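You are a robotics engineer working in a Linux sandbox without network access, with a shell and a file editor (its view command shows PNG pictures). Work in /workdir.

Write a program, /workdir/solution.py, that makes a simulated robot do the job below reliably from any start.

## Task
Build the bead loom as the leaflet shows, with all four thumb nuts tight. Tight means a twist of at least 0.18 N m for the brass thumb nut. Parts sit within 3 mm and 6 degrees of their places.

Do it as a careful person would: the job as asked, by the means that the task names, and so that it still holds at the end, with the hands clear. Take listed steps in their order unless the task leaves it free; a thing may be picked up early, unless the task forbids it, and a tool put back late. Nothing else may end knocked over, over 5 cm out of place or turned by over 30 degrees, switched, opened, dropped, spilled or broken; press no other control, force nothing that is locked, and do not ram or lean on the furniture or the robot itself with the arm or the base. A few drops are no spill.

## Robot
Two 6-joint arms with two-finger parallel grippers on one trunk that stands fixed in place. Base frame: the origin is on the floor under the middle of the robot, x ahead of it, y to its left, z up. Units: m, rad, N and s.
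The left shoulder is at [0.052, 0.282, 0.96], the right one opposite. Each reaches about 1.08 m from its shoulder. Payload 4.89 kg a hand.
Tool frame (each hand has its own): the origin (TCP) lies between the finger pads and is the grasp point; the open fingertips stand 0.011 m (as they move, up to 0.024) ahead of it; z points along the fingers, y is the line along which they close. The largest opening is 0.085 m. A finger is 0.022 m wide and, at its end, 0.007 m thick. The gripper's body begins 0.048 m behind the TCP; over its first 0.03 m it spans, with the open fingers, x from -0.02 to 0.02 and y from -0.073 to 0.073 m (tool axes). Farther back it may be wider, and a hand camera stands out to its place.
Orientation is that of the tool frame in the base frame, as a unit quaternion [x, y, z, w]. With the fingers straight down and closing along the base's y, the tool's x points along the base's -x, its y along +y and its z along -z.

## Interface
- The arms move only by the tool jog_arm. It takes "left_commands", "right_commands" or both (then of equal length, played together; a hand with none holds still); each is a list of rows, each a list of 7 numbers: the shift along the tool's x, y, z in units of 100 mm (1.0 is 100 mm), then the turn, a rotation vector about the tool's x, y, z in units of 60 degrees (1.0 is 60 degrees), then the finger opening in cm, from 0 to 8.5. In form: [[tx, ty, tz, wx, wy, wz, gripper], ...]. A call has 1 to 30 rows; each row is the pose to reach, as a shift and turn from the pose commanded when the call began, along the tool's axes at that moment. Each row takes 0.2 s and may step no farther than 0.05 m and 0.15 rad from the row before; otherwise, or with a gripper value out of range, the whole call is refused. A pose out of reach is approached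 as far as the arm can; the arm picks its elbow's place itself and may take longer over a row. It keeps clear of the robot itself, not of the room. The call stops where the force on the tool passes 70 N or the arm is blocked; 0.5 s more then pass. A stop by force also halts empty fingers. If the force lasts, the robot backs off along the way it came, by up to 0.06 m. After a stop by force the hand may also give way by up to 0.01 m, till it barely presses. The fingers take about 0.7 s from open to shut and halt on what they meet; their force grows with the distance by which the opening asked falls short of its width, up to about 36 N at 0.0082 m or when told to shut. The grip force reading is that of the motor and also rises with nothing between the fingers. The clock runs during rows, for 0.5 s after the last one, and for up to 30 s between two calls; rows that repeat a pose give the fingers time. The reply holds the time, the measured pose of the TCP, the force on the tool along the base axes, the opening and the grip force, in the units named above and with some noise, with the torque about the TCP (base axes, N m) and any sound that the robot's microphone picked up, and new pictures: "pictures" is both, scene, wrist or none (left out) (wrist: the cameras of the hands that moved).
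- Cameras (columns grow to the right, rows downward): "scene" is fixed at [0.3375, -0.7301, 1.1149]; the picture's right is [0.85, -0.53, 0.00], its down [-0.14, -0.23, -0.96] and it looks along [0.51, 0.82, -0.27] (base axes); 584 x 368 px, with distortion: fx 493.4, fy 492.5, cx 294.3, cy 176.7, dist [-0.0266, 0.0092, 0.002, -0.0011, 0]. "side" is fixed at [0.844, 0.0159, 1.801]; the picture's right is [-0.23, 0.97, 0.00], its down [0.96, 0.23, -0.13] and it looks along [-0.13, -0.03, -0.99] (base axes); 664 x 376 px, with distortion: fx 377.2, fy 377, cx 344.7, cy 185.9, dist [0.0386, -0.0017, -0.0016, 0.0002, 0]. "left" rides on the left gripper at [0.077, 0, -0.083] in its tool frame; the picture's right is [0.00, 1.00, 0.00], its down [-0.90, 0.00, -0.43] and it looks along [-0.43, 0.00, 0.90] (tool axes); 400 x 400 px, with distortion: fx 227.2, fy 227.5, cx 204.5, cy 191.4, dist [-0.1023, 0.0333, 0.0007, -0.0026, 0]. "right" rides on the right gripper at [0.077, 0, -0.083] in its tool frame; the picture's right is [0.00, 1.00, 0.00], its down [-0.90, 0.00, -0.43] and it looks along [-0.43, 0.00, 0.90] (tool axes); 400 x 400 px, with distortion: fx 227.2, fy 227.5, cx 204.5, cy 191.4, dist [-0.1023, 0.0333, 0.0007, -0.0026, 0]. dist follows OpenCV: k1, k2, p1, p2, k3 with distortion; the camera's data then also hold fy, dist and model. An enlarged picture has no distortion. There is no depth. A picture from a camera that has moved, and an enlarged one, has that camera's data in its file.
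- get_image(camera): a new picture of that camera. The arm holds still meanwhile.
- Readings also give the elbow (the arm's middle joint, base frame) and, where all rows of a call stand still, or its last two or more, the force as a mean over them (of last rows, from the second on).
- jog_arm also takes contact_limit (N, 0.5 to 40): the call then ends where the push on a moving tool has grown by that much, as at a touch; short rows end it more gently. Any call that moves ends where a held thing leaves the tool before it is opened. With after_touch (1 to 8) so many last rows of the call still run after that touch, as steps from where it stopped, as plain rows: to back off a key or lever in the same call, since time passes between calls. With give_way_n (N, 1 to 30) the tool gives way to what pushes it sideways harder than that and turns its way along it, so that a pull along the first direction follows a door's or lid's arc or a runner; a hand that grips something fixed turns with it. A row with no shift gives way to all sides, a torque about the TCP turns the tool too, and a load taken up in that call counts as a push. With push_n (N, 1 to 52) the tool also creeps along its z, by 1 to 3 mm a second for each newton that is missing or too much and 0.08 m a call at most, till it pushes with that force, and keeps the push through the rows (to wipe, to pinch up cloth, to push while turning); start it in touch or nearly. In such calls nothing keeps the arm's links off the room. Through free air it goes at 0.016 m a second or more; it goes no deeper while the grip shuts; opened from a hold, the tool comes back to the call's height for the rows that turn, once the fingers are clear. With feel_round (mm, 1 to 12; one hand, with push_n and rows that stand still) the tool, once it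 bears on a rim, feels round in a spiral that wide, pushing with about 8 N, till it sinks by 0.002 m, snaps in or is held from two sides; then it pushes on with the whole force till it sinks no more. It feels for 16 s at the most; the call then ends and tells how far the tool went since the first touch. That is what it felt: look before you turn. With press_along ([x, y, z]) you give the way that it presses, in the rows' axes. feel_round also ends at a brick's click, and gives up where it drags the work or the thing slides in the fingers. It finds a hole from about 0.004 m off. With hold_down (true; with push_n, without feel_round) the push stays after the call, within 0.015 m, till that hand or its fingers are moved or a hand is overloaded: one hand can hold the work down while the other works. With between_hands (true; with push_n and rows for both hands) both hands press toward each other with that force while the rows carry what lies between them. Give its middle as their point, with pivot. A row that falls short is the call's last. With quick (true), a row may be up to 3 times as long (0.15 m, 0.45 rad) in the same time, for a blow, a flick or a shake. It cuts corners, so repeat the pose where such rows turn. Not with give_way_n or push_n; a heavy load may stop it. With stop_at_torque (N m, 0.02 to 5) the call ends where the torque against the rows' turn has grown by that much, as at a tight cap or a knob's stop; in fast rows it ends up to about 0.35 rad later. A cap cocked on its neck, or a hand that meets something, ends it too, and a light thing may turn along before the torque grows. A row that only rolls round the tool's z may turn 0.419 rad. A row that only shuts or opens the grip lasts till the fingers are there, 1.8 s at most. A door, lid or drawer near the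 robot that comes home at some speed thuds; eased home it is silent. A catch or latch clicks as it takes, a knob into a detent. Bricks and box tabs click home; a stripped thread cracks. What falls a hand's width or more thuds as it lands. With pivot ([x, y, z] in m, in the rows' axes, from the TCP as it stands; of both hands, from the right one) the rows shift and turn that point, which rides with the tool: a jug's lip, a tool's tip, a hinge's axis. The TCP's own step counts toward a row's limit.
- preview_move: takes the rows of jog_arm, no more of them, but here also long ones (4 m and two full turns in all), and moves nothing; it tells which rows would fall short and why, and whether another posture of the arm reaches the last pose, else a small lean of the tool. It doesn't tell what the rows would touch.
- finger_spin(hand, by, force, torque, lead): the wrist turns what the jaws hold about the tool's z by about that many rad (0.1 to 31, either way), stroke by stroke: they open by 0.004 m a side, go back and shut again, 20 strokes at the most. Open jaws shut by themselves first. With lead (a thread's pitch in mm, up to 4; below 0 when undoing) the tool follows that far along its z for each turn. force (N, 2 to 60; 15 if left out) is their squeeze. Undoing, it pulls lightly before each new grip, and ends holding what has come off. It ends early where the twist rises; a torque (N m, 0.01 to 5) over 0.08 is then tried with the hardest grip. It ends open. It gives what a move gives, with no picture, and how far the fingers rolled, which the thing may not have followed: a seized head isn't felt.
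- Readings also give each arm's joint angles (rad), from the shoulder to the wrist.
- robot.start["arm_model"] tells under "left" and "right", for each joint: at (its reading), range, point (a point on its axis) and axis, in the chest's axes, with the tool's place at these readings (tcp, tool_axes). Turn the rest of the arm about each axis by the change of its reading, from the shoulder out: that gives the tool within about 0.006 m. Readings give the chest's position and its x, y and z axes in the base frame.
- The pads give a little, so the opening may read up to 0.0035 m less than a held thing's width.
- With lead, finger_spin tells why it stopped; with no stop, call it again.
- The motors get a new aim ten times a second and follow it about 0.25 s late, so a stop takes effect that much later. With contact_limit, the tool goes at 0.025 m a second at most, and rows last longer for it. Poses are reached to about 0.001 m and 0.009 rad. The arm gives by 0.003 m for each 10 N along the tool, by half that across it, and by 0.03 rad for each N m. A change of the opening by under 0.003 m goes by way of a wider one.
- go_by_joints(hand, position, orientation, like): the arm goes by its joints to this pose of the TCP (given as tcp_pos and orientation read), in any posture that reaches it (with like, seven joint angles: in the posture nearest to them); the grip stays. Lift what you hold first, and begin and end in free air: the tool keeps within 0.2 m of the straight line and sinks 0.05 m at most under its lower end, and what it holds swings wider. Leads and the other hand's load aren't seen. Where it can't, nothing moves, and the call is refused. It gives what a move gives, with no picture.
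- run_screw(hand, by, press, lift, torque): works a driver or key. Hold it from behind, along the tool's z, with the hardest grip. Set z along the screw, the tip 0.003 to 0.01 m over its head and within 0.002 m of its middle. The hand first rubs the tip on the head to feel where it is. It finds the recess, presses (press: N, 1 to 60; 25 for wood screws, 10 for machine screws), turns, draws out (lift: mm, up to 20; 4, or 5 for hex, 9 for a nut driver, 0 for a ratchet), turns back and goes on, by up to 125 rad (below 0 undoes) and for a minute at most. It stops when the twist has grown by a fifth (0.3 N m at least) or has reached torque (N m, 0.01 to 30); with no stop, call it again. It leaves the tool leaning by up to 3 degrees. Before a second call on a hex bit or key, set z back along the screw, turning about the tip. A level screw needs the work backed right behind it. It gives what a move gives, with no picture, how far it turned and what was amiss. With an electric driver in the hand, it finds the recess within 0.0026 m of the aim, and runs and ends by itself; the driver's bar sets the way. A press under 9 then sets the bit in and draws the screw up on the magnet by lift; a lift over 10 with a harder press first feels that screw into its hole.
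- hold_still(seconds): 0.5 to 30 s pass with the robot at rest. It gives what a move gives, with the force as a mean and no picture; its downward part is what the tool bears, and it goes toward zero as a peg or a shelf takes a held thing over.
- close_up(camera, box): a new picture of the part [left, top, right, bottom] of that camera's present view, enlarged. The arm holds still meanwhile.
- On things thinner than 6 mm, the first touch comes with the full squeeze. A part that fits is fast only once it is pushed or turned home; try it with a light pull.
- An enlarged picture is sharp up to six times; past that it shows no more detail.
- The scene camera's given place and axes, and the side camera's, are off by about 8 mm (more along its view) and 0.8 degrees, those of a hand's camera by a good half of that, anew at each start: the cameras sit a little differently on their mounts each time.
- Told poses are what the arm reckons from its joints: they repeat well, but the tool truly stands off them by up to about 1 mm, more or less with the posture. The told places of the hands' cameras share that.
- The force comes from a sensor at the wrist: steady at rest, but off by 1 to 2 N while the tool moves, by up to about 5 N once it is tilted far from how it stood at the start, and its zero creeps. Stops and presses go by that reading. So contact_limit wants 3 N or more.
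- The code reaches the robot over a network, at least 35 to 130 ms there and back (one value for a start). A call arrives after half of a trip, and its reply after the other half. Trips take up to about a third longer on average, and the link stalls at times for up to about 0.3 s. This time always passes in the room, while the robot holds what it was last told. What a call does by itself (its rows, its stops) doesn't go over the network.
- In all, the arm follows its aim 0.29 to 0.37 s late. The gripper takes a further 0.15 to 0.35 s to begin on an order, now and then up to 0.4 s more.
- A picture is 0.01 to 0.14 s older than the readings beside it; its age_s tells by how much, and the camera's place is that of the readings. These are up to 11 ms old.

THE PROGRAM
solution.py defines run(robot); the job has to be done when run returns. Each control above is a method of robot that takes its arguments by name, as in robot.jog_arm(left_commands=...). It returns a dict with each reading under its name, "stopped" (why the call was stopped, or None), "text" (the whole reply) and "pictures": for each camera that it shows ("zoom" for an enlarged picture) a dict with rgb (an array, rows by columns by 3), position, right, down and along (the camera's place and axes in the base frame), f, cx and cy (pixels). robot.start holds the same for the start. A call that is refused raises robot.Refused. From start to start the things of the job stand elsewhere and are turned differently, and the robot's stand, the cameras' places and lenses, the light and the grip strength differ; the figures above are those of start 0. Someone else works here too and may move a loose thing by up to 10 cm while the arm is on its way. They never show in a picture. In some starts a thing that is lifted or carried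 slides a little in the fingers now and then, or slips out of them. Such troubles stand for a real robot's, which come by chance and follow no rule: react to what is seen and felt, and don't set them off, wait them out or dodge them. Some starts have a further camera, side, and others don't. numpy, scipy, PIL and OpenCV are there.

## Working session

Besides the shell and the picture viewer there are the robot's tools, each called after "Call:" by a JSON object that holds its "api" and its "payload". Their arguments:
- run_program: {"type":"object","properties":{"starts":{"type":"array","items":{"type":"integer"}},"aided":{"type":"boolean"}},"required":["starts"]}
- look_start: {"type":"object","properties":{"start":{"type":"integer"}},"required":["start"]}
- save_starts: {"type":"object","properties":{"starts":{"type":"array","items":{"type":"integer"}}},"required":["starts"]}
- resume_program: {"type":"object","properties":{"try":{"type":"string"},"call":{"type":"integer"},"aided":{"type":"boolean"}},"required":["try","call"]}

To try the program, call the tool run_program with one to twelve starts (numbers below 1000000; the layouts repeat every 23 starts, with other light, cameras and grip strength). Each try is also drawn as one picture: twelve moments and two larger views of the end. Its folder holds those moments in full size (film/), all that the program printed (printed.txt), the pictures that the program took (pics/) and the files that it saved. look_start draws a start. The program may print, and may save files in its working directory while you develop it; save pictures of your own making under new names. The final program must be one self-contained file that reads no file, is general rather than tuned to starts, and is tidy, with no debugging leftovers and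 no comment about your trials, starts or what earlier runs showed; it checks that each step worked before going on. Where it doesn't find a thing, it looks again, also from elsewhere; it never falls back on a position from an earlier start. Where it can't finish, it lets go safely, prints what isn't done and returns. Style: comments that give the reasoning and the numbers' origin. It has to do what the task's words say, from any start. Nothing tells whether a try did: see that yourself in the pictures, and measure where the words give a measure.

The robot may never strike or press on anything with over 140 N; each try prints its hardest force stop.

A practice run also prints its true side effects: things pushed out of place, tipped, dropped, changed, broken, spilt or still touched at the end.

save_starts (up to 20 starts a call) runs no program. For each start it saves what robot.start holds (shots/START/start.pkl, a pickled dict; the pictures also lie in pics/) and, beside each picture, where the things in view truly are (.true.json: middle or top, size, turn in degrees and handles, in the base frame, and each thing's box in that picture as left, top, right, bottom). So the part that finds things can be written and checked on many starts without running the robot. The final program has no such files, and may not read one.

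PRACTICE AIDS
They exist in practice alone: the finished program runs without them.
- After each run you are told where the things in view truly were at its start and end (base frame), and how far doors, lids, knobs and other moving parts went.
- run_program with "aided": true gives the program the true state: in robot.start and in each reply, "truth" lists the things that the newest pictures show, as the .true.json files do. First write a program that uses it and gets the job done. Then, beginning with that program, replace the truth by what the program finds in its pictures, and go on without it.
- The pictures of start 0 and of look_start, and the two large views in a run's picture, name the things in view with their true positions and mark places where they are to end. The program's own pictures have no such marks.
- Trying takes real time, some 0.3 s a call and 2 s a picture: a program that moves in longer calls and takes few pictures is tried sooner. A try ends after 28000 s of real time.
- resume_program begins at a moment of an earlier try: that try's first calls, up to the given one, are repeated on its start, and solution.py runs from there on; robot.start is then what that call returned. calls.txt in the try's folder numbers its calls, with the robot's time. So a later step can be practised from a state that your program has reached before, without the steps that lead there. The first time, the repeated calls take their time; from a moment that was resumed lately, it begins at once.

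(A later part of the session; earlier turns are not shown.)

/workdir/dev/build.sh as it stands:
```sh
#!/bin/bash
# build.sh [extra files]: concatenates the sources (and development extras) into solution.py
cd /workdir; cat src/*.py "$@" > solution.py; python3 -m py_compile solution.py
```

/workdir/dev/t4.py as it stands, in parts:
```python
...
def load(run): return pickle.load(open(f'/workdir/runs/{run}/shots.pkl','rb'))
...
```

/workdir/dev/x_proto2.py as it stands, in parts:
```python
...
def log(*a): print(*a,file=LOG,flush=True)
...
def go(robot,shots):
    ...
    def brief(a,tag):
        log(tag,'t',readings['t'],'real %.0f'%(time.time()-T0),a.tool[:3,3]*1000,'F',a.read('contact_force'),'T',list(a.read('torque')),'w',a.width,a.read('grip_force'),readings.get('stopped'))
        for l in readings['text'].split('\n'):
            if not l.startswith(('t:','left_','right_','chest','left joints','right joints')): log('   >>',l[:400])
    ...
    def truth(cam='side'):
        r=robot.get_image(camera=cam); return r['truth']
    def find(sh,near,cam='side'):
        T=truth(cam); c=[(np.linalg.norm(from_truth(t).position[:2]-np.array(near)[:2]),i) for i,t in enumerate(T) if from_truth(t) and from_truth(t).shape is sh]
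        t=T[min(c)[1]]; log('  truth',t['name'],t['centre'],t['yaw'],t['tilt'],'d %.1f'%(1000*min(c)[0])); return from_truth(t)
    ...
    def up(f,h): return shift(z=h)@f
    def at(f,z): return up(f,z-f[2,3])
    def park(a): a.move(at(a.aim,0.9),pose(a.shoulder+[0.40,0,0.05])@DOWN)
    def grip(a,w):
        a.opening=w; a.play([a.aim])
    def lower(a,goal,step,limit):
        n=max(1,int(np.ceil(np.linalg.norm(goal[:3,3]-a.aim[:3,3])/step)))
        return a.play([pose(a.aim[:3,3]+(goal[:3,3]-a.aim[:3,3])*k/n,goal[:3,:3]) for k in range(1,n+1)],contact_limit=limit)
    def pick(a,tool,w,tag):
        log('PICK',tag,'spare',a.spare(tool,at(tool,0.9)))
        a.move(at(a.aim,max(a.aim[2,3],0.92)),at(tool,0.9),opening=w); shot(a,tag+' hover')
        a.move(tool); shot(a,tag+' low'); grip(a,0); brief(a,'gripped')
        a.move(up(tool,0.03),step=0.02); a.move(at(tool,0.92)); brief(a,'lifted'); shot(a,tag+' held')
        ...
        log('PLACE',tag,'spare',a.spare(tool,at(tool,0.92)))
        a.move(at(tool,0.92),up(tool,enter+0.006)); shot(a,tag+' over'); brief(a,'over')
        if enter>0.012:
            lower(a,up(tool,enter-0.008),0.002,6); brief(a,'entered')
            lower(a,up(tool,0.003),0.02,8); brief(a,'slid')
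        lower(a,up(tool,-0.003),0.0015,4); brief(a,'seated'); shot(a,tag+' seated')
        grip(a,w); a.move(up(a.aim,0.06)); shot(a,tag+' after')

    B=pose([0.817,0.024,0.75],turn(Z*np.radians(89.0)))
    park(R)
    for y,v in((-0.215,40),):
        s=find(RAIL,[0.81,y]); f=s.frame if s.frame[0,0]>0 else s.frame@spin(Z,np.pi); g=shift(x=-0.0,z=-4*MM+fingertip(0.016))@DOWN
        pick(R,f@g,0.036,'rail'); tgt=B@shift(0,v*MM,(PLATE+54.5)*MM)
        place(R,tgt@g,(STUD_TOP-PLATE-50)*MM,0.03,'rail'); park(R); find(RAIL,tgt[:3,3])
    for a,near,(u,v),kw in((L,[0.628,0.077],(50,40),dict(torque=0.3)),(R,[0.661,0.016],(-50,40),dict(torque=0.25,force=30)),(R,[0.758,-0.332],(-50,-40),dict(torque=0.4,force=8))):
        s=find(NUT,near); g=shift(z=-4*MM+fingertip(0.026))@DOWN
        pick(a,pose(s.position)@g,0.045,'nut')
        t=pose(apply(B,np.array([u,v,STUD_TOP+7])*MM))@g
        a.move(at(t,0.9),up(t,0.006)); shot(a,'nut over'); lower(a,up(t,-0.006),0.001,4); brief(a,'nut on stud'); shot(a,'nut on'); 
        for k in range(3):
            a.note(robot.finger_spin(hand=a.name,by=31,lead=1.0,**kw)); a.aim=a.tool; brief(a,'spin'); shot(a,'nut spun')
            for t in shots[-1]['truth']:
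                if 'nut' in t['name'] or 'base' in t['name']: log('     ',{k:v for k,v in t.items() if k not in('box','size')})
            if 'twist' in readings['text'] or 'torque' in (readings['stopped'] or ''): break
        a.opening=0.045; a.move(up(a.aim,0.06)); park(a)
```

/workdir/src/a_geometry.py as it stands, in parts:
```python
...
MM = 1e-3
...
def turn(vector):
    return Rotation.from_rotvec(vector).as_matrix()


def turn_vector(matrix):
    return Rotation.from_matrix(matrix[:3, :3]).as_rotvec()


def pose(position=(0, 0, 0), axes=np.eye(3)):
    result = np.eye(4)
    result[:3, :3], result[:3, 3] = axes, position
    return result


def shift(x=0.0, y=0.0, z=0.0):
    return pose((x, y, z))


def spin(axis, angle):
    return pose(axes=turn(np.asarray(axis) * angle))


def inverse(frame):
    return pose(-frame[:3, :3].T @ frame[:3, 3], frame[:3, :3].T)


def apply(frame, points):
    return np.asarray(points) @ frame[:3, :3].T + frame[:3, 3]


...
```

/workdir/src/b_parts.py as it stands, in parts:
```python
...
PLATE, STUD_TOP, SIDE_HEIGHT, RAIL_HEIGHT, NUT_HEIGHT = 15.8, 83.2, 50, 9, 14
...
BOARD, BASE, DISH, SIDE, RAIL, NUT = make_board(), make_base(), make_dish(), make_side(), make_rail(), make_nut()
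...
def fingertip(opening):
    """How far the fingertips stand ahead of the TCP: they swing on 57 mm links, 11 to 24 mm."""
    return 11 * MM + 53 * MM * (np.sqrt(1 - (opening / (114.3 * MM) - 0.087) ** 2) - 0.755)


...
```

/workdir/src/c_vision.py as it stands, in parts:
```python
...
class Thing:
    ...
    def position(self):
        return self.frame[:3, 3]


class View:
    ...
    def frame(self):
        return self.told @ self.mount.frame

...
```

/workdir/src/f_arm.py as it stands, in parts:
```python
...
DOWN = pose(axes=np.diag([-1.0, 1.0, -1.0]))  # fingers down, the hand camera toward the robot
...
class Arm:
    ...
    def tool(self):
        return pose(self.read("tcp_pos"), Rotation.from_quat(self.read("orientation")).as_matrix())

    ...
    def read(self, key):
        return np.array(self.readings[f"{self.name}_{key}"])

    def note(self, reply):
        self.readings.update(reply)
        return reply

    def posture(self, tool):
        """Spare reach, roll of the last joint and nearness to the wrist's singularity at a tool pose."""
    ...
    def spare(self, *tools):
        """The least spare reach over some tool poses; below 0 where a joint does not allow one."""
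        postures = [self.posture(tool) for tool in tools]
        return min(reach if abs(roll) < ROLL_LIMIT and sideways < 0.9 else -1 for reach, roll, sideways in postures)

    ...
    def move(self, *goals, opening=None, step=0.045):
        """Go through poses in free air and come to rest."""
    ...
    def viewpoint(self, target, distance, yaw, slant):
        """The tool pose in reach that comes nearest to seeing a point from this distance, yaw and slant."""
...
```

```bash
cd /workdir && python3 - <<'E'
import pickle
S=pickle.load(open('runs/009_start18/shots.pkl','rb'))
for s in S:
    print(s['tag'],s['read']['t'],[(t['centre'],t['tilt']) for t in s['truth'] if 'side' in t['name'] and abs(t['centre'][1]-0.025)<0.02])
src=open('dev/x_proto2.py').read()
head=src[:src.index("    B=pose([0.817")]
tail='''
    B=pose([0.817,0.024,0.75],turn(Z*np.radians(89.0)))
    def raw(a,poses,ops,**kw):
        back=inverse(a.aim); rows=[]
        for p,o in zip(poses,ops):
            st=back@p; rows.append([*map(float,st[:3,3]/0.1),*map(float,turn_vector(st)/(np.pi/3)),o*100])
        a.note(robot.jog_arm(**{a.name+'_commands':rows},**kw)); a.aim=a.tool
    def wiggle(a,n,r,push):
        c=a.aim; ps=[shift(r*min(1,(k+1)/6)*np.cos(k*0.9),r*min(1,(k+1)/6)*np.sin(k*0.9))@c for k in range(n-1)]+[c]
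        raw(a,ps,[0]*n,push_n=push,press_along=[0,0,1])
    a=R; c=at(a.aim,0.8459); a.move(c); grip(a,0); brief(a,'regripped')
    try: wiggle(a,14,0.001,4)
    except robot.Refused as e: log('refused',e); raw(a,[a.aim]*3,[0]*3,push_n=4)
    brief(a,'wiggled'); c=at(a.aim,0.849)
    for dx,dy in ((0,0),(-0.8,0),(0.8,0),(0,-0.8),(0,0.8),(0,0)):
        a.move(at(a.aim,0.849),shift(dx*MM,dy*MM)@c); lower(a,at(a.aim,0.838),0.0015,4); brief(a,f'probe {dx} {dy}')
        if a.tool[2,3]>0.843:
            if dx+dy<0: raw(a,[a.aim]*3,[0]*3,push_n=8,feel_round=2); brief(a,'   felt')
            else: wiggle(a,14,0.001,4); brief(a,'   wiggled')
    grip(a,0.03); a.move(at(a.aim,0.88)); park(R); find(BASE,B[:3,3])
    s=find(RAIL,[0.81,-0.215]); f=s.frame if s.frame[0,0]>0 else s.frame@spin(Z,np.pi); g=shift(z=-4*MM+fingertip(0.016))@DOWN
    pick(R,f@g,0.036,'rail'); t=B@shift(0,40*MM,(PLATE+54.5)*MM)@g
    a.move(at(t,0.92),up(t,0.017)); wiggle(a,24,0.001,4); brief(a,'rail 2 wiggled'); grip(a,0.03); a.move(at(a.aim,0.9)); park(R); find(RAIL,t[:3,3])
    base=find(BASE,B[:3,3]); B[:2,3]=base.position[:2]
    def stroke(a,angle,rate,lead,grip_,back,**kw):
        n=int(np.ceil(abs(angle)/rate)); rows=[[0,0,0,0,0,0,grip_]]
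        rows+=[[0,0,lead*k/n*10,0,0,angle*k/n/(np.pi/3),grip_] for k in range(1,n+1)]
        if back:
            rows+=[rows[-1][:6]+[3.4]]+[[0,0,lead*10,0,0,angle*(1-k/n)/(np.pi/3),3.4] for k in range(1,n+1)]
        r=a.note(robot.jog_arm(**{a.name+'_commands':rows},**kw)); a.aim=a.tool; return r
    def nuts(cam):
        for t in truth(cam):
            if ('nut' in t['name'] and t['centre'][2]>0.8) or 'base' in t['name']: log('     ',t['name'],t['centre'],t['yaw'],t['tilt'])
    for a,near,(u,v),gr in((L,[0.628,0.077],(50,40),2.2),(R,[0.661,0.016],(-50,40),0)):
        s=find(NUT,near); g=shift(z=-2*MM+fingertip(0.026))@DOWN
        pick(a,pose(s.position)@g,0.045,'nut')
        t=pose(apply(B,np.array([u,v,STUD_TOP+7])*MM))@g
        roll=a.posture(t)[1]; log('roll',roll,a.posture(t@spin(Z,0.3))[1])
        sg=np.sign(a.posture(t@spin(Z,0.3))[1]-roll)
        t=t@spin(Z,(-2.85*sg-roll)*sg)
        a.move(at(t,0.9),up(t,0.006)); lower(a,up(t,-0.006),0.001,4); brief(a,'nut on stud'); log(a.read('joint angles').tolist())
        for k in range(9):
            r=stroke(a,5.7,0.41,0.0009+(0.001 if k==0 else 0),gr,True,stop_at_torque=0.12); brief(a,f'stroke {k}'); log(a.read('joint angles').tolist()); nuts(a.name)
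            if r['stopped']: break
        a.note(robot.hold_still(seconds=1)); brief(a,'still')
        grip(a,0.034); a.move(t@shift(z=t[2,3]-a.aim[2,3])@spin(Z,2.0)); a.note(robot.hold_still(seconds=1)); brief(a,'open still')
        for k in range(6):
            r=stroke(a,0.12,0.03,0,0,False); brief(a,f'tight {k}'); a.note(robot.hold_still(seconds=0.5)); brief(a,'  still'); nuts(a.name)
            if abs(a.read('torque')[2])>0.36: break
        grip(a,0.045); a.move(at(a.aim,0.9)); park(a)
'''
open('dev/x_proto3.py','w').write(head+tail)
E
dev/build.sh dev/x_proto3.py
```

```text
base hover 9.7 []
base low 11.3 []
dish hover 30.8 []
dish low 32.6 []
dish held 37.9 []
dish over 42.5 []
dish seated 45.7 []
dish after 48.5 []
side hover 57.4 []
side low 59.0 []
side held 63.5 []
side over 68.8 [([0.857, 0.023, 0.865], 0)]
side seated 73.8 [([0.857, 0.023, 0.847], 0)]
side after 76.6 [([0.857, 0.023, 0.847], 0)]
side hover 85.2 [([0.857, 0.023, 0.847], 0)]
side low 86.8 [([0.857, 0.023, 0.847], 0)]
side held 91.3 [([0.857, 0.023, 0.847], 0)]
side over 96.6 [([0.857, 0.023, 0.847], 0), ([0.778, 0.025, 0.865], 0)]
side seated 103.7 [([0.857, 0.023, 0.847], 0), ([0.777, 0.025, 0.792], 0)]
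side after 106.7 [([0.857, 0.023, 0.847], 0), ([0.777, 0.025, 0.792], 0)]
roller hover 114.7 [([0.857, 0.023, 0.847], 0), ([0.777, 0.025, 0.792], 0)]
roller low 116.6 [([0.857, 0.023, 0.847], 0), ([0.777, 0.025, 0.792], 0)]
roller held 121.2 [([0.857, 0.023, 0.847], 0), ([0.777, 0.025, 0.792], 0)]
roller over 125.3 [([0.857, 0.023, 0.792], 0), ([0.777, 0.024, 0.792], 0)]
roller seated 130.7 [([0.857, 0.023, 0.792], 0), ([0.777, 0.024, 0.792], 0)]
roller after 133.7 [([0.857, 0.023, 0.792], 0), ([0.777, 0.024, 0.792], 0)]
roller hover 143.2 [([0.857, 0.023, 0.792], 0), ([0.777, 0.024, 0.792], 0)]
roller low 145.1 [([0.857, 0.023, 0.792], 0), ([0.777, 0.024, 0.792], 0)]
roller held 149.6 [([0.857, 0.023, 0.792], 0), ([0.777, 0.024, 0.792], 0)]
roller over 152.4 [([0.857, 0.023, 0.792], 0), ([0.777, 0.024, 0.792], 0)]
roller seated 157.8 [([0.857, 0.023, 0.792], 0), ([0.777, 0.025, 0.792], 0)]
roller after 160.5 [([0.857, 0.023, 0.792], 0), ([0.777, 0.025, 0.792], 0)]
coil bar hover 168.5 [([0.857, 0.023, 0.792], 0), ([0.777, 0.025, 0.792], 0)]
coil bar low 170.3 [([0.857, 0.023, 0.792], 0), ([0.777, 0.025, 0.792], 0)]
coil bar held 174.8 [([0.857, 0.023, 0.792], 0), ([0.777, 0.025, 0.792], 0)]
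coil bar over 178.6 [([0.857, 0.023, 0.792], 0), ([0.777, 0.025, 0.792], 0)]
coil bar seated 182.2 [([0.857, 0.023, 0.792], 0), ([0.777, 0.025, 0.792], 0)]
coil bar after 185.0 [([0.857, 0.023, 0.792], 0), ([0.777, 0.025, 0.792], 0)]
coil bar hover 194.3 [([0.857, 0.023, 0.792], 0), ([0.777, 0.025, 0.792], 0)]
coil bar low 196.2 [([0.857, 0.023, 0.792], 0), ([0.777, 0.025, 0.792], 0)]
coil bar held 200.9 [([0.857, 0.023, 0.792], 0), ([0.777, 0.025, 0.792], 0)]
coil bar over 203.9 [([0.857, 0.023, 0.792], 0), ([0.777, 0.025, 0.792], 0)]
coil bar seated 207.2 [([0.857, 0.023, 0.792], 0), ([0.777, 0.025, 0.792], 0)]
coil bar after 210.0 [([0.857, 0.023, 0.792], 0), ([0.777, 0.025, 0.792], 0)]
rail hover 218.5 [([0.857, 0.023, 0.792], 0), ([0.777, 0.025, 0.792], 0)]
rail low 220.4 [([0.857, 0.023, 0.792], 0), ([0.777, 0.025, 0.792], 0)]
rail held 225.0 [([0.857, 0.023, 0.792], 0), ([0.777, 0.025, 0.792], 0)]
rail over 229.3 [([0.857, 0.023, 0.792], 0), ([0.777, 0.025, 0.792], 0)]
rail seated 234.1 [([0.857, 0.023, 0.792], 0), ([0.777, 0.025, 0.792], 0)]
rail after 236.8 [([0.857, 0.023, 0.792], 0), ([0.777, 0.025, 0.792], 0)]
```

Call:
{"api": "resume_program", "payload": {"try": "009_start18", "call": 170, "aided": true}}

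```text
start 18: the program ran to its end; ended at 559 s after 146 calls; force stops 0; side effects: none; picture: runs/011_start18/film.png
truly, at the start (base frame, m): bead loom base middle [0.875, 0.025, 0.792], turned -90.0 degrees; teal bead dish middle [0.703, -0.072, 0.759], turned 1.0 degrees; notched loom side middle [0.81, 0.215, 0.775], turned 0.0 degrees; loom cap rail middle [0.81, -0.165, 0.762], turned 0.0 degrees; warp roller middle [0.885, 0.334, 0.766], turned -90.0 degrees; coil bar middle [0.885, -0.281, 0.766], turned -90.0 degrees; notched loom side middle [0.81, 0.27, 0.775], turned 0.0 degrees; loom cap rail middle [0.81, -0.215, 0.762], turned 0.0 degrees; warp roller middle [0.75, 0.334, 0.766], turned -90.0 degrees; coil bar middle [0.75, -0.281, 0.766], turned -90.0 degrees; brass thumb nut middle [0.758, -0.332, 0.757], turned 104.0 degrees; brass thumb nut middle [0.628, 0.077, 0.747], turned -143.0 degrees; brass thumb nut middle [0.661, 0.016, 0.757], turned -102.0 degrees; brass thumb nut middle [0.636, 0.201, 0.751], turned -82.0 degrees; blue bead board middle [0.81, 0.025, 0.753], turned -90.0 degrees
truly, at the end (base frame, m): bead loom base middle [0.817, 0.024, 0.792], turned -91.0 degrees; teal bead dish middle [0.818, 0.024, 0.776], turned 88.0 degrees; notched loom side middle [0.857, 0.024, 0.792], turned -91.0 degrees; loom cap rail middle [0.858, 0.024, 0.821], turned 89.0 degrees; warp roller middle [0.82, 0.137, 0.791], turned -91.0 degrees; coil bar middle [0.815, -0.055, 0.811], turned -91.0 degrees; notched loom side middle [0.778, 0.025, 0.792], turned -91.0 degrees; loom cap rail middle [0.778, 0.026, 0.821], turned 89.0 degrees; warp roller middle [0.814, -0.087, 0.791], turned -91.0 degrees; coil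 bar middle [0.819, 0.105, 0.811], turned -91.0 degrees; brass thumb nut middle [0.758, -0.332, 0.757], turned 104.0 degrees; brass thumb nut middle [0.778, 0.075, 0.833], turned -20.0 degrees; brass thumb nut middle [0.776, -0.025, 0.833], turned -102.0 degrees; brass thumb nut middle [0.636, 0.201, 0.75], turned -81.0 degrees
```

```bash
cd /workdir; ls runs; cat runs/011*/log.txt | sed 's/np.float64//g; s/the force on the tool changed by as much as was asked.*/CONTACT/' | grep -v '>> stopped in row.*CONTACT' | cut -c1-330
```

```text
002_start0
003_start0
004_start0
005_start18
006_start18
007_start0
007_start15
008_start13
008_start2
009_start18
010_start18
011_start18
['arm_model', 'chest axes', 'chest position', 'left_contact_force', 'left_elbow', 'left_grip_force', 'left_grip_width', 'left_joint angles', 'left_orientation', 'left_tcp_pos', 'left_torque', 'pictures', 'right_contact_force', 'right_elbow', 'right_grip_force', 'right_grip_width', 'right_joint angles', 'right_orientation', 'righ
regripped t 239.7 real 5 [856.8   2.7 845.3] F [0.5 0.1 0.3] T [(0.01), (0.05), (0.0)] w 0.016 33.7 None
wiggled t 243.3 real 17 [856.9   3.  841.5] F [0.2 1.9 0.9] T [(0.01), (0.05), (0.02)] w 0.016 33.3 None
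probe 0 0 t 246.5 real 25 [857.1   2.9 844.8] F [ 0.  -0.1  0.7] T [(0.02), (-0.01), (0.01)] w 0.016 33.8 stopped in row 6 (right hand): CONTACT
   wiggled t 250.0 real 38 [856.5   3.3 841.4] F [-0.2  2.   0.2] T [(0.05), (0.01), (0.01)] w 0.016 33.5 None
probe -0.8 0 t 253.3 real 49 [856.8   3.1 844.4] F [0.4 0.1 1.1] T [(-0.02), (0.06), (0.01)] w 0.016 34.2 stopped in row 7 (right hand): CONTACT
   felt t 270.6 real 131 [855.8   3.5 840.1] F [-2.4  0.3  9.2] T [(-0.01), (0.2), (-0.02)] w 0.016 34.1 None
   >> the right tool went since the first touch: [-0.001, 0.0004, -0.003]
probe 0.8 0 t 273.3 real 141 [856.6   3.5 843.5] F [-3.3  0.5  0. ] T [(0.11), (0.08), (-0.04)] w 0.016 33.3 stopped in row 4 (right hand): CONTACT
   wiggled t 276.9 real 153 [857.2   3.4 843. ] F [-4.4 -0.2  3.9] T [(0.22), (0.11), (0.03)] w 0.016 33.6 None
probe 0 -0.8 t 279.7 real 163 [857.2   2.5 844.9] F [-3.7  1.  -0.1] T [(-0.02), (0.01), (0.23)] w 0.016 33.6 stopped in row 5 (right hand): CONTACT
   felt t 297.0 real 228 [857.5   2.4 844.7] F [-6.6  4.4  8.4] T [(-0.01), (0.11), (-0.19)] w 0.016 33.8 None
   >> the right tool went since the first touch: [0.0003, -0.0002, -0.0001]
probe 0 0.8 t 299.7 real 238 [857.7   2.3 845.3] F [-0.2  0.7 -0.1] T [(-0.06), (0.0), (0.06)] w 0.016 33.7 stopped in row 4 (right hand): CONTACT
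   wiggled t 303.2 real 250 [857.8   2.3 845.3] F [-2.4  1.4  5.4] T [(-0.07), (0.12), (0.04)] w 0.016 33.9 None
probe 0 0 t 306.0 real 259 [857.6   2.2 845.4] F [0.4 0.7 0.3] T [(-0.08), (0.02), (0.0)] w 0.016 33.7 stopped in row 4 (right hand): CONTACT
   wiggled t 309.5 real 270 [857.4   2.2 840.7] F [0.4 1.5 3.3] T [(-0.1), (0.0), (0.01)] w 0.016 33.5 None
  truth bead loom base [0.817, 0.024, 0.792] -91.0 0 d 0.0
  truth loom cap rail [0.81, -0.215, 0.762] 0.0 0 d 0.0
PICK rail spare 0.1268197950729203
gripped t 324.3 real 294 [ 809.8 -215.   780.7] F [ 0.4  0.2 -0.1] T [(-0.02), (0.02), (0.0)] w 0.016 33.8 None
lifted t 327.4 real 300 [ 809.7 -215.1  919.7] F [ 0.4 -0.2  0. ] T [(0.04), (0.06), (-0.03)] w 0.016 34.1 None
rail 2 wiggled t 337.2 real 327 [777.   25.1 840.1] F [ 1.6 -0.6  3.8] T [(-0.02), (0.06), (0.01)] w 0.016 33.9 None
  truth loom cap rail [0.778, 0.025, 0.821] 89.0 0 d 1.0
  truth bead loom base [0.817, 0.024, 0.792] -91.0 0 d 0.0
  truth brass thumb nut [0.628, 0.077, 0.747] -143.0 0 d 0.0
PICK nut spare 0.23786542469192762
gripped t 352.8 real 353 [628.5  77.2 768.5] F [0.  0.7 0. ] T [(-0.09), (0.02), (0.02)] w 0.0256 34.0 None
lifted t 355.9 real 358 [627.9  76.3 920.3] F [ 0.   0.6 -0.4] T [(-0.08), (0.02), (0.01)] w 0.0256 34.6 None
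roll 0.27944123954122674 -0.02055876045877329
nut on stud t 364.7 real 380 [777.2  74.2 860.5] F [0.1 0.4 1.5] T [(0.01), (0.06), (-0.01)] w 0.0256 34.2 stopped in row 12 (left hand): CONTACT
[0.281, 0.846, 0.0, 1.089, 1.937, 1.573, 2.848]
stroke 0 t 373.0 real 409 [778.   74.8 858.3] F [0.3 0.9 0.1] T [(-0.12), (0.04), (0.01)] w 0.0336 0.2 None
[0.279, 0.848, 0.0, 1.089, 1.941, 1.573, 2.85]
      bead loom base [0.817, 0.024, 0.792] -91.0 0
      brass thumb nut [0.778, 0.074, 0.838] 45.0 0
stroke 1 t 380.9 real 433 [777.9  75.  857.5] F [-0.1  0.5 -0.1] T [(-0.06), (0.0), (0.03)] w 0.0336 0.1 None
[0.279, 0.852, 0.0, 1.087, 1.937, 1.573, 2.852]
      bead loom base [0.818, 0.024, 0.792] -91.0 0
      brass thumb nut [0.778, 0.074, 0.837] 81.0 0
stroke 2 t 388.7 real 457 [778.3  75.1 856.5] F [0.2 0.2 0.2] T [(-0.01), (0.02), (0.01)] w 0.034 0.1 None
[0.279, 0.852, 0.0, 1.089, 1.941, 1.573, 2.852]
      bead loom base [0.818, 0.024, 0.792] -91.0 0
      brass thumb nut [0.778, 0.075, 0.836] 116.0 0
stroke 3 t 396.2 real 480 [777.9  74.4 855.7] F [0.1 0.5 0.1] T [(-0.05), (0.0), (0.02)] w 0.0344 0.1 None
[0.281, 0.853, 0.0, 1.087, 1.941, 1.574, 2.852]
      bead loom base [0.818, 0.024, 0.792] -91.0 0
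      brass thumb nut [0.778, 0.075, 0.835] 156.0 0
stroke 4 t 403.8 real 505 [778.2  74.4 855.1] F [0.5 0.  0.1] T [(0.01), (0.08), (0.02)] w 0.034 0.0 None
[0.281, 0.855, 0.0, 1.084, 1.937, 1.574, 2.854]
      bead loom base [0.818, 0.024, 0.792] -91.0 0
      brass thumb nut [0.778, 0.075, 0.834] -169.0 0
stroke 5 t 411.6 real 533 [778.3  74.7 853.9] F [0.5 0.7 0.2] T [(-0.09), (0.08), (0.02)] w 0.0336 0.1 None
[0.281, 0.855, 0.0, 1.089, 1.943, 1.574, 2.852]
      bead loom base [0.818, 0.024, 0.792] -91.0 0
      brass thumb nut [0.778, 0.075, 0.834] -129.0 0
stroke 6 t 415.1 real 551 [778.2  75.3 853.4] F [0.7 2.2 0.3] T [(0.08), (0.0), (-0.04)] w 0.0252 12.0 stopped in row 13 (left hand): the torque grew by the amount asked; the commanded pose is now the measured one
   >> stopped in row 13 (left hand): the torque grew by the amount asked; the commanded pose is now the measured one
[0.278, 0.853, 0.0, 1.093, 1.948, 1.571, -1.279]
      bead loom base [0.818, 0.024, 0.792] -91.0 0
      brass thumb nut [0.778, 0.075, 0.833] 13.0 0
still t 416.8 real 560 [778.2  75.3 853.4] F [ 1.2  2.8 -0.3] T [(0.05), (-0.03), (-0.01)] w 0.0252 12.2 None
open still t 424.8 real 572 [777.7  74.6 853.2] F [0.1 1.  0.3] T [(-0.12), (0.0), (0.02)] w 0.034 0.1 None
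tight 0 t 427.1 real 582 [777.8  74.5 853.3] F [0.1 1.1 0.1] T [(-0.14), (0.05), (0.11)] w 0.0256 33.8 None
  still t 428.2 real 588 [777.8  74.5 853.3] F [-0.5  0.   0.4] T [(-0.07), (0.0), (0.05)] w 0.0256 34.0 None
      bead loom base [0.818, 0.024, 0.792] -91.0 0
      brass thumb nut [0.778, 0.075, 0.833] 7.0 0
tight 1 t 430.0 real 598 [777.7  74.5 853.3] F [ 1.3  2.9 -0.7] T [(-0.02), (0.0), (0.13)] w 0.0252 34.0 None
  still t 431.1 real 604 [777.7  74.5 853.3] F [ 0.9  3.8 -0.3] T [(-0.02), (-0.05), (0.07)] w 0.0252 33.7 None
      bead loom base [0.818, 0.024, 0.792] -91.0 0
      brass thumb nut [0.778, 0.075, 0.833] 2.0 0
tight 2 t 432.9 real 614 [777.6  74.6 853.3] F [0.5 0.5 0. ] T [(-0.01), (0.08), (0.15)] w 0.0252 33.4 None
  still t 434.0 real 620 [777.6  74.6 853.3] F [-0.5  0.8  0.2] T [(-0.06), (-0.01), (0.07)] w 0.0252 34.1 None
      bead loom base [0.818, 0.024, 0.792] -91.0 0
      brass thumb nut [0.778, 0.075, 0.833] -4.0 0
tight 3 t 435.8 real 630 [777.6  74.6 853.2] F [ 1.4  3.3 -0.6] T [(-0.02), (0.07), (0.2)] w 0.0252 34.2 None
  still t 436.9 real 635 [777.5  74.6 853.2] F [ 0.5  2.7 -0.6] T [(0.0), (-0.12), (0.1)] w 0.0252 33.6 None
      bead loom base [0.818, 0.024, 0.792] -91.0 0
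      brass thumb nut [0.778, 0.075, 0.833] -10.0 0
tight 4 t 438.7 real 646 [777.5  74.7 853.2] F [0.6 0.9 0.1] T [(-0.06), (0.08), (0.3)] w 0.0252 34.3 None
  still t 439.8 real 651 [777.4  74.7 853.2] F [-1.1  1.1  0.9] T [(-0.19), (0.06), (0.14)] w 0.0252 33.8 None
      bead loom base [0.818, 0.024, 0.792] -91.0 0
      brass thumb nut [0.778, 0.075, 0.833] -15.0 0
tight 5 t 441.6 real 661 [777.4  74.8 853.2] F [ 1.4  2.4 -0.1] T [(-0.11), (-0.02), (0.32)] w 0.0252 33.5 None
  still t 442.7 real 667 [777.4  74.7 853.2] F [1.2 3.8 1. ] T [(-0.26), (0.08), (0.19)] w 0.0252 33.9 None
      bead loom base [0.818, 0.024, 0.792] -91.0 0
      brass thumb nut [0.778, 0.075, 0.833] -20.0 0
  truth brass thumb nut [0.661, 0.016, 0.757] -102.0 0 d 0.0
PICK nut spare 0.16107007645321247
gripped t 457.9 real 694 [659.   16.3 777.9] F [ 0.6 -0.2  0.2] T [(0.03), (0.07), (0.0)] w 0.0252 33.5 None
lifted t 460.9 real 701 [659.2  16.2 919.5] F [ 0.2 -0.1 -0.3] T [(0.02), (0.02), (-0.03)] w 0.0252 33.7 None
roll -0.3391012533949574 -0.6391012533949572
nut on stud t 471.4 real 726 [775.3 -24.8 860.9] F [ 0.1 -0.1  0.8] T [(0.02), (-0.01), (0.0)] w 0.0252 33.7 stopped in row 11 (right hand): CONTACT
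[0.34, 0.901, 0.0, 0.983, 1.883, 1.574, -2.848]
stroke 0 t 478.5 real 749 [775.5 -24.7 859. ] F [0.3 0.4 0. ] T [(-0.03), (0.01), (0.01)] w 0.0344 0.1 None
[0.339, 0.902, 0.0, 0.986, 1.89, 1.567, -2.855]
      bead loom base [0.817, 0.025, 0.792] -91.0 0
      brass thumb nut [0.778, 0.075, 0.833] -20.0 0
      brass thumb nut [0.776, -0.025, 0.838] 114.0 0
stroke 1 t 485.9 real 769 [775.7 -24.7 858.6] F [0.1 0.2 0.1] T [(-0.02), (0.01), (0.0)] w 0.0344 0.0 None
[0.339, 0.906, 0.0, 0.981, 1.885, 1.567, -2.859]
      bead loom base [0.817, 0.025, 0.792] -91.0 0
      brass thumb nut [0.778, 0.075, 0.833] -20.0 0
      brass thumb nut [0.776, -0.025, 0.838] 153.0 0
stroke 2 t 493.8 real 790 [775.5 -24.6 857.3] F [-0.1 -0.2  0.1] T [(0.04), (-0.03), (-0.01)] w 0.034 0.0 None
[0.34, 0.904, 0.0, 0.988, 1.894, 1.569, -2.854]
      bead loom base [0.817, 0.025, 0.792] -91.0 0
      brass thumb nut [0.778, 0.075, 0.833] -20.0 0
      brass thumb nut [0.776, -0.025, 0.837] -173.0 0
stroke 3 t 501.4 real 812 [775.9 -24.7 856.6] F [0.4 0.  0.3] T [(0.01), (0.04), (0.01)] w 0.0336 0.1 None
[0.339, 0.906, 0.0, 0.986, 1.892, 1.567, -2.852]
      bead loom base [0.817, 0.025, 0.792] -91.0 0
      brass thumb nut [0.778, 0.075, 0.833] -20.0 0
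      brass thumb nut [0.776, -0.025, 0.836] -139.0 0
stroke 4 t 509.1 real 833 [775.7 -24.5 855. ] F [ 0.5 -0.4  0.2] T [(0.07), (0.07), (-0.02)] w 0.0344 0.0 None
[0.34, 0.908, 0.0, 0.988, 1.895, 1.571, -2.85]
      bead loom base [0.817, 0.025, 0.792] -91.0 0
      brass thumb nut [0.778, 0.075, 0.833] -20.0 0
      brass thumb nut [0.776, -0.025, 0.835] -102.0 0
stroke 5 t 516.6 real 857 [775.9 -24.5 854.5] F [ 0.5 -0.4  0.4] T [(0.06), (0.05), (0.0)] w 0.0344 0.0 None
[0.34, 0.908, 0.0, 0.99, 1.899, 1.571, -2.852]
      bead loom base [0.817, 0.025, 0.792] -91.0 0
      brass thumb nut [0.778, 0.075, 0.833] -20.0 0
      brass thumb nut [0.776, -0.025, 0.834] -61.0 0
stroke 6 t 524.2 real 878 [776.  -24.3 854.2] F [-0.2  0.1  0.1] T [(0.0), (-0.03), (-0.01)] w 0.0336 0.1 None
[0.34, 0.909, 0.0, 0.986, 1.895, 1.571, -2.855]
      bead loom base [0.817, 0.025, 0.792] -91.0 0
      brass thumb nut [0.778, 0.075, 0.833] -20.0 0
      brass thumb nut [0.776, -0.025, 0.833] -27.0 0
stroke 7 t 526.4 real 887 [775.8 -24.7 854. ] F [ 0.6 -0.1 -0.2] T [(0.05), (0.07), (-0.08)] w 0.0252 33.5 stopped in row 6 (right hand): the torque grew by the amount asked; the commanded pose is now the measured one
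   >> stopped in row 6 (right hand): the torque grew by the amount asked; the commanded pose is now the measured one
[0.34, 0.909, 0.0, 0.988, 1.895, 1.571, -1.759]
      bead loom base [0.817, 0.025, 0.792] -91.0 0
      brass thumb nut [0.778, 0.075, 0.833] -20.0 0
      brass thumb nut [0.776, -0.025, 0.833] -75.0 0
still t 528.1 real 894 [775.8 -24.7 854. ] F [-0.3  0.2  0.1] T [(0.02), (-0.02), (-0.04)] w 0.0252 34.0 None
open still t 533.7 real 902 [776.2 -25.3 853.7] F [ 0.1  0.  -0.2] T [(0.01), (-0.01), (0.0)] w 0.0344 0.0 None
tight 0 t 535.8 real 910 [775.6 -25.2 853.8] F [-3.3  0.8  0.4] T [(-0.01), (0.03), (0.09)] w 0.0256 34.0 None
  still t 536.9 real 914 [775.6 -25.2 853.8] F [-3.3  0.8  0. ] T [(0.0), (-0.03), (0.05)] w 0.0256 34.2 None
      bead loom base [0.817, 0.024, 0.792] -91.0 0
      brass thumb nut [0.778, 0.075, 0.833] -20.0 0
      brass thumb nut [0.776, -0.025, 0.833] -81.0 0
tight 1 t 538.7 real 922 [775.6 -25.3 853.8] F [-2.6  0.7  0.1] T [(0.08), (0.07), (0.11)] w 0.0252 34.0 None
  still t 539.8 real 927 [775.6 -25.3 853.8] F [-3.5  0.8  0. ] T [(0.02), (-0.07), (0.05)] w 0.0252 34.0 None
      bead loom base [0.817, 0.024, 0.792] -91.0 0
      brass thumb nut [0.778, 0.075, 0.833] -20.0 0
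      brass thumb nut [0.776, -0.025, 0.833] -83.0 0
tight 2 t 541.6 real 936 [775.6 -25.2 853.8] F [-2.2  1.2 -0.1] T [(0.03), (0.0), (0.19)] w 0.0252 33.9 None
  still t 542.7 real 941 [775.7 -25.2 853.8] F [-3.3  1.5  0. ] T [(-0.07), (-0.06), (0.1)] w 0.0252 33.7 None
      bead loom base [0.817, 0.024, 0.792] -91.0 0
      brass thumb nut [0.778, 0.075, 0.833] -20.0 0
      brass thumb nut [0.776, -0.025, 0.833] -87.0 0
tight 3 t 544.5 real 951 [775.8 -25.  853.7] F [-3.   1.8 -0.1] T [(0.05), (0.03), (0.29)] w 0.0252 33.5 None
  still t 545.6 real 956 [775.8 -25.  853.7] F [-3.5  2.1  0.1] T [(0.22), (0.08), (0.13)] w 0.0252 34.0 None
      bead loom base [0.817, 0.024, 0.792] -91.0 0
      brass thumb nut [0.778, 0.075, 0.833] -20.0 0
      brass thumb nut [0.776, -0.025, 0.833] -92.0 0
tight 4 t 547.4 real 966 [776.  -25.  853.7] F [-0.4 -0.3  0.1] T [(0.04), (-0.01), (0.31)] w 0.0252 33.9 None
  still t 548.5 real 972 [775.9 -25.  853.7] F [ 0.1  0.4 -0.1] T [(0.21), (0.12), (0.09)] w 0.0252 33.8 None
      bead loom base [0.817, 0.024, 0.792] -91.0 0
      brass thumb nut [0.778, 0.075, 0.833] -20.0 0
      brass thumb nut [0.776, -0.025, 0.833] -98.0 0
tight 5 t 550.3 real 982 [775.9 -25.1 853.7] F [-0.5  0.   0. ] T [(-0.03), (-0.03), (0.38)] w 0.0256 34.0 None
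  still t 551.4 real 987 [775.9 -25.1 853.7] F [-0.3 -1.4 -0.2] T [(0.26), (0.06), (0.14)] w 0.0256 33.6 None
      bead loom base [0.817, 0.024, 0.792] -91.0 0
      brass thumb nut [0.778, 0.075, 0.833] -20.0 0
      brass thumb nut [0.776, -0.025, 0.833] -102.0 0
```

```bash
cd /workdir && cat > dev/x_survey.py <<'E'

import pickle,time
def run(robot):
    t0=time.time()
    readings=dict(robot.start)
    arms={h:Arm(robot,readings,h) for h in('left','right')}
    T=robot.start['truth']
    rails=[t for t in T if 'rail' in t['name']]
    yaw=np.radians(rails[0]['yaw'])
    board=pose([*np.mean([t['centre'][:2] for t in rails],0),0.75],turn(Z*yaw))@shift(y=0.215)
    shots=[]
    use=[h for h in arms if arms[h].spare(board@shift(-0.1,0,0.1)@DOWN)>0]
    for sg in(1,-1):
        h=use[0] if sg==1 else use[-1]
        a=arms[h]; o=arms['right' if h=='left' else 'left']
        o.move(pose(o.shoulder+[0.40,0,0.05])@DOWN)
        for x,y,d,dy,sl in ((-0.02,0.36,0.33,0,0.35),(0.0,0.24,0.30,0.8,0.25),(-0.02,0.19,0.33,0,0.35),(-0.02,0.02,0.33,0,0.35),(0.0,0.10,0.30,-1.0,0.3)):
            tool=a.viewpoint(apply(board,[x,y*sg,0]),d,yaw+dy*sg,sl)
            if tool is None: print('no view',h,y); continue
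            try: a.move(tool)
            except Trouble as e: print(e); continue
            r=a.note(robot.get_image(camera=h))
            shots.append(dict(tag='survey',cam=h,pic=r['pictures'][h],truth=r['truth']+T,read={k:v for k,v in readings.items() if k not in('pictures','truth','arm_model')}))
    pickle.dump(shots,open('shots.pkl','wb'))
    print('wall',round(t0%10000),round(time.time()%10000),use)
E
dev/build.sh dev/x_survey.py
```

```text
(no output)
```

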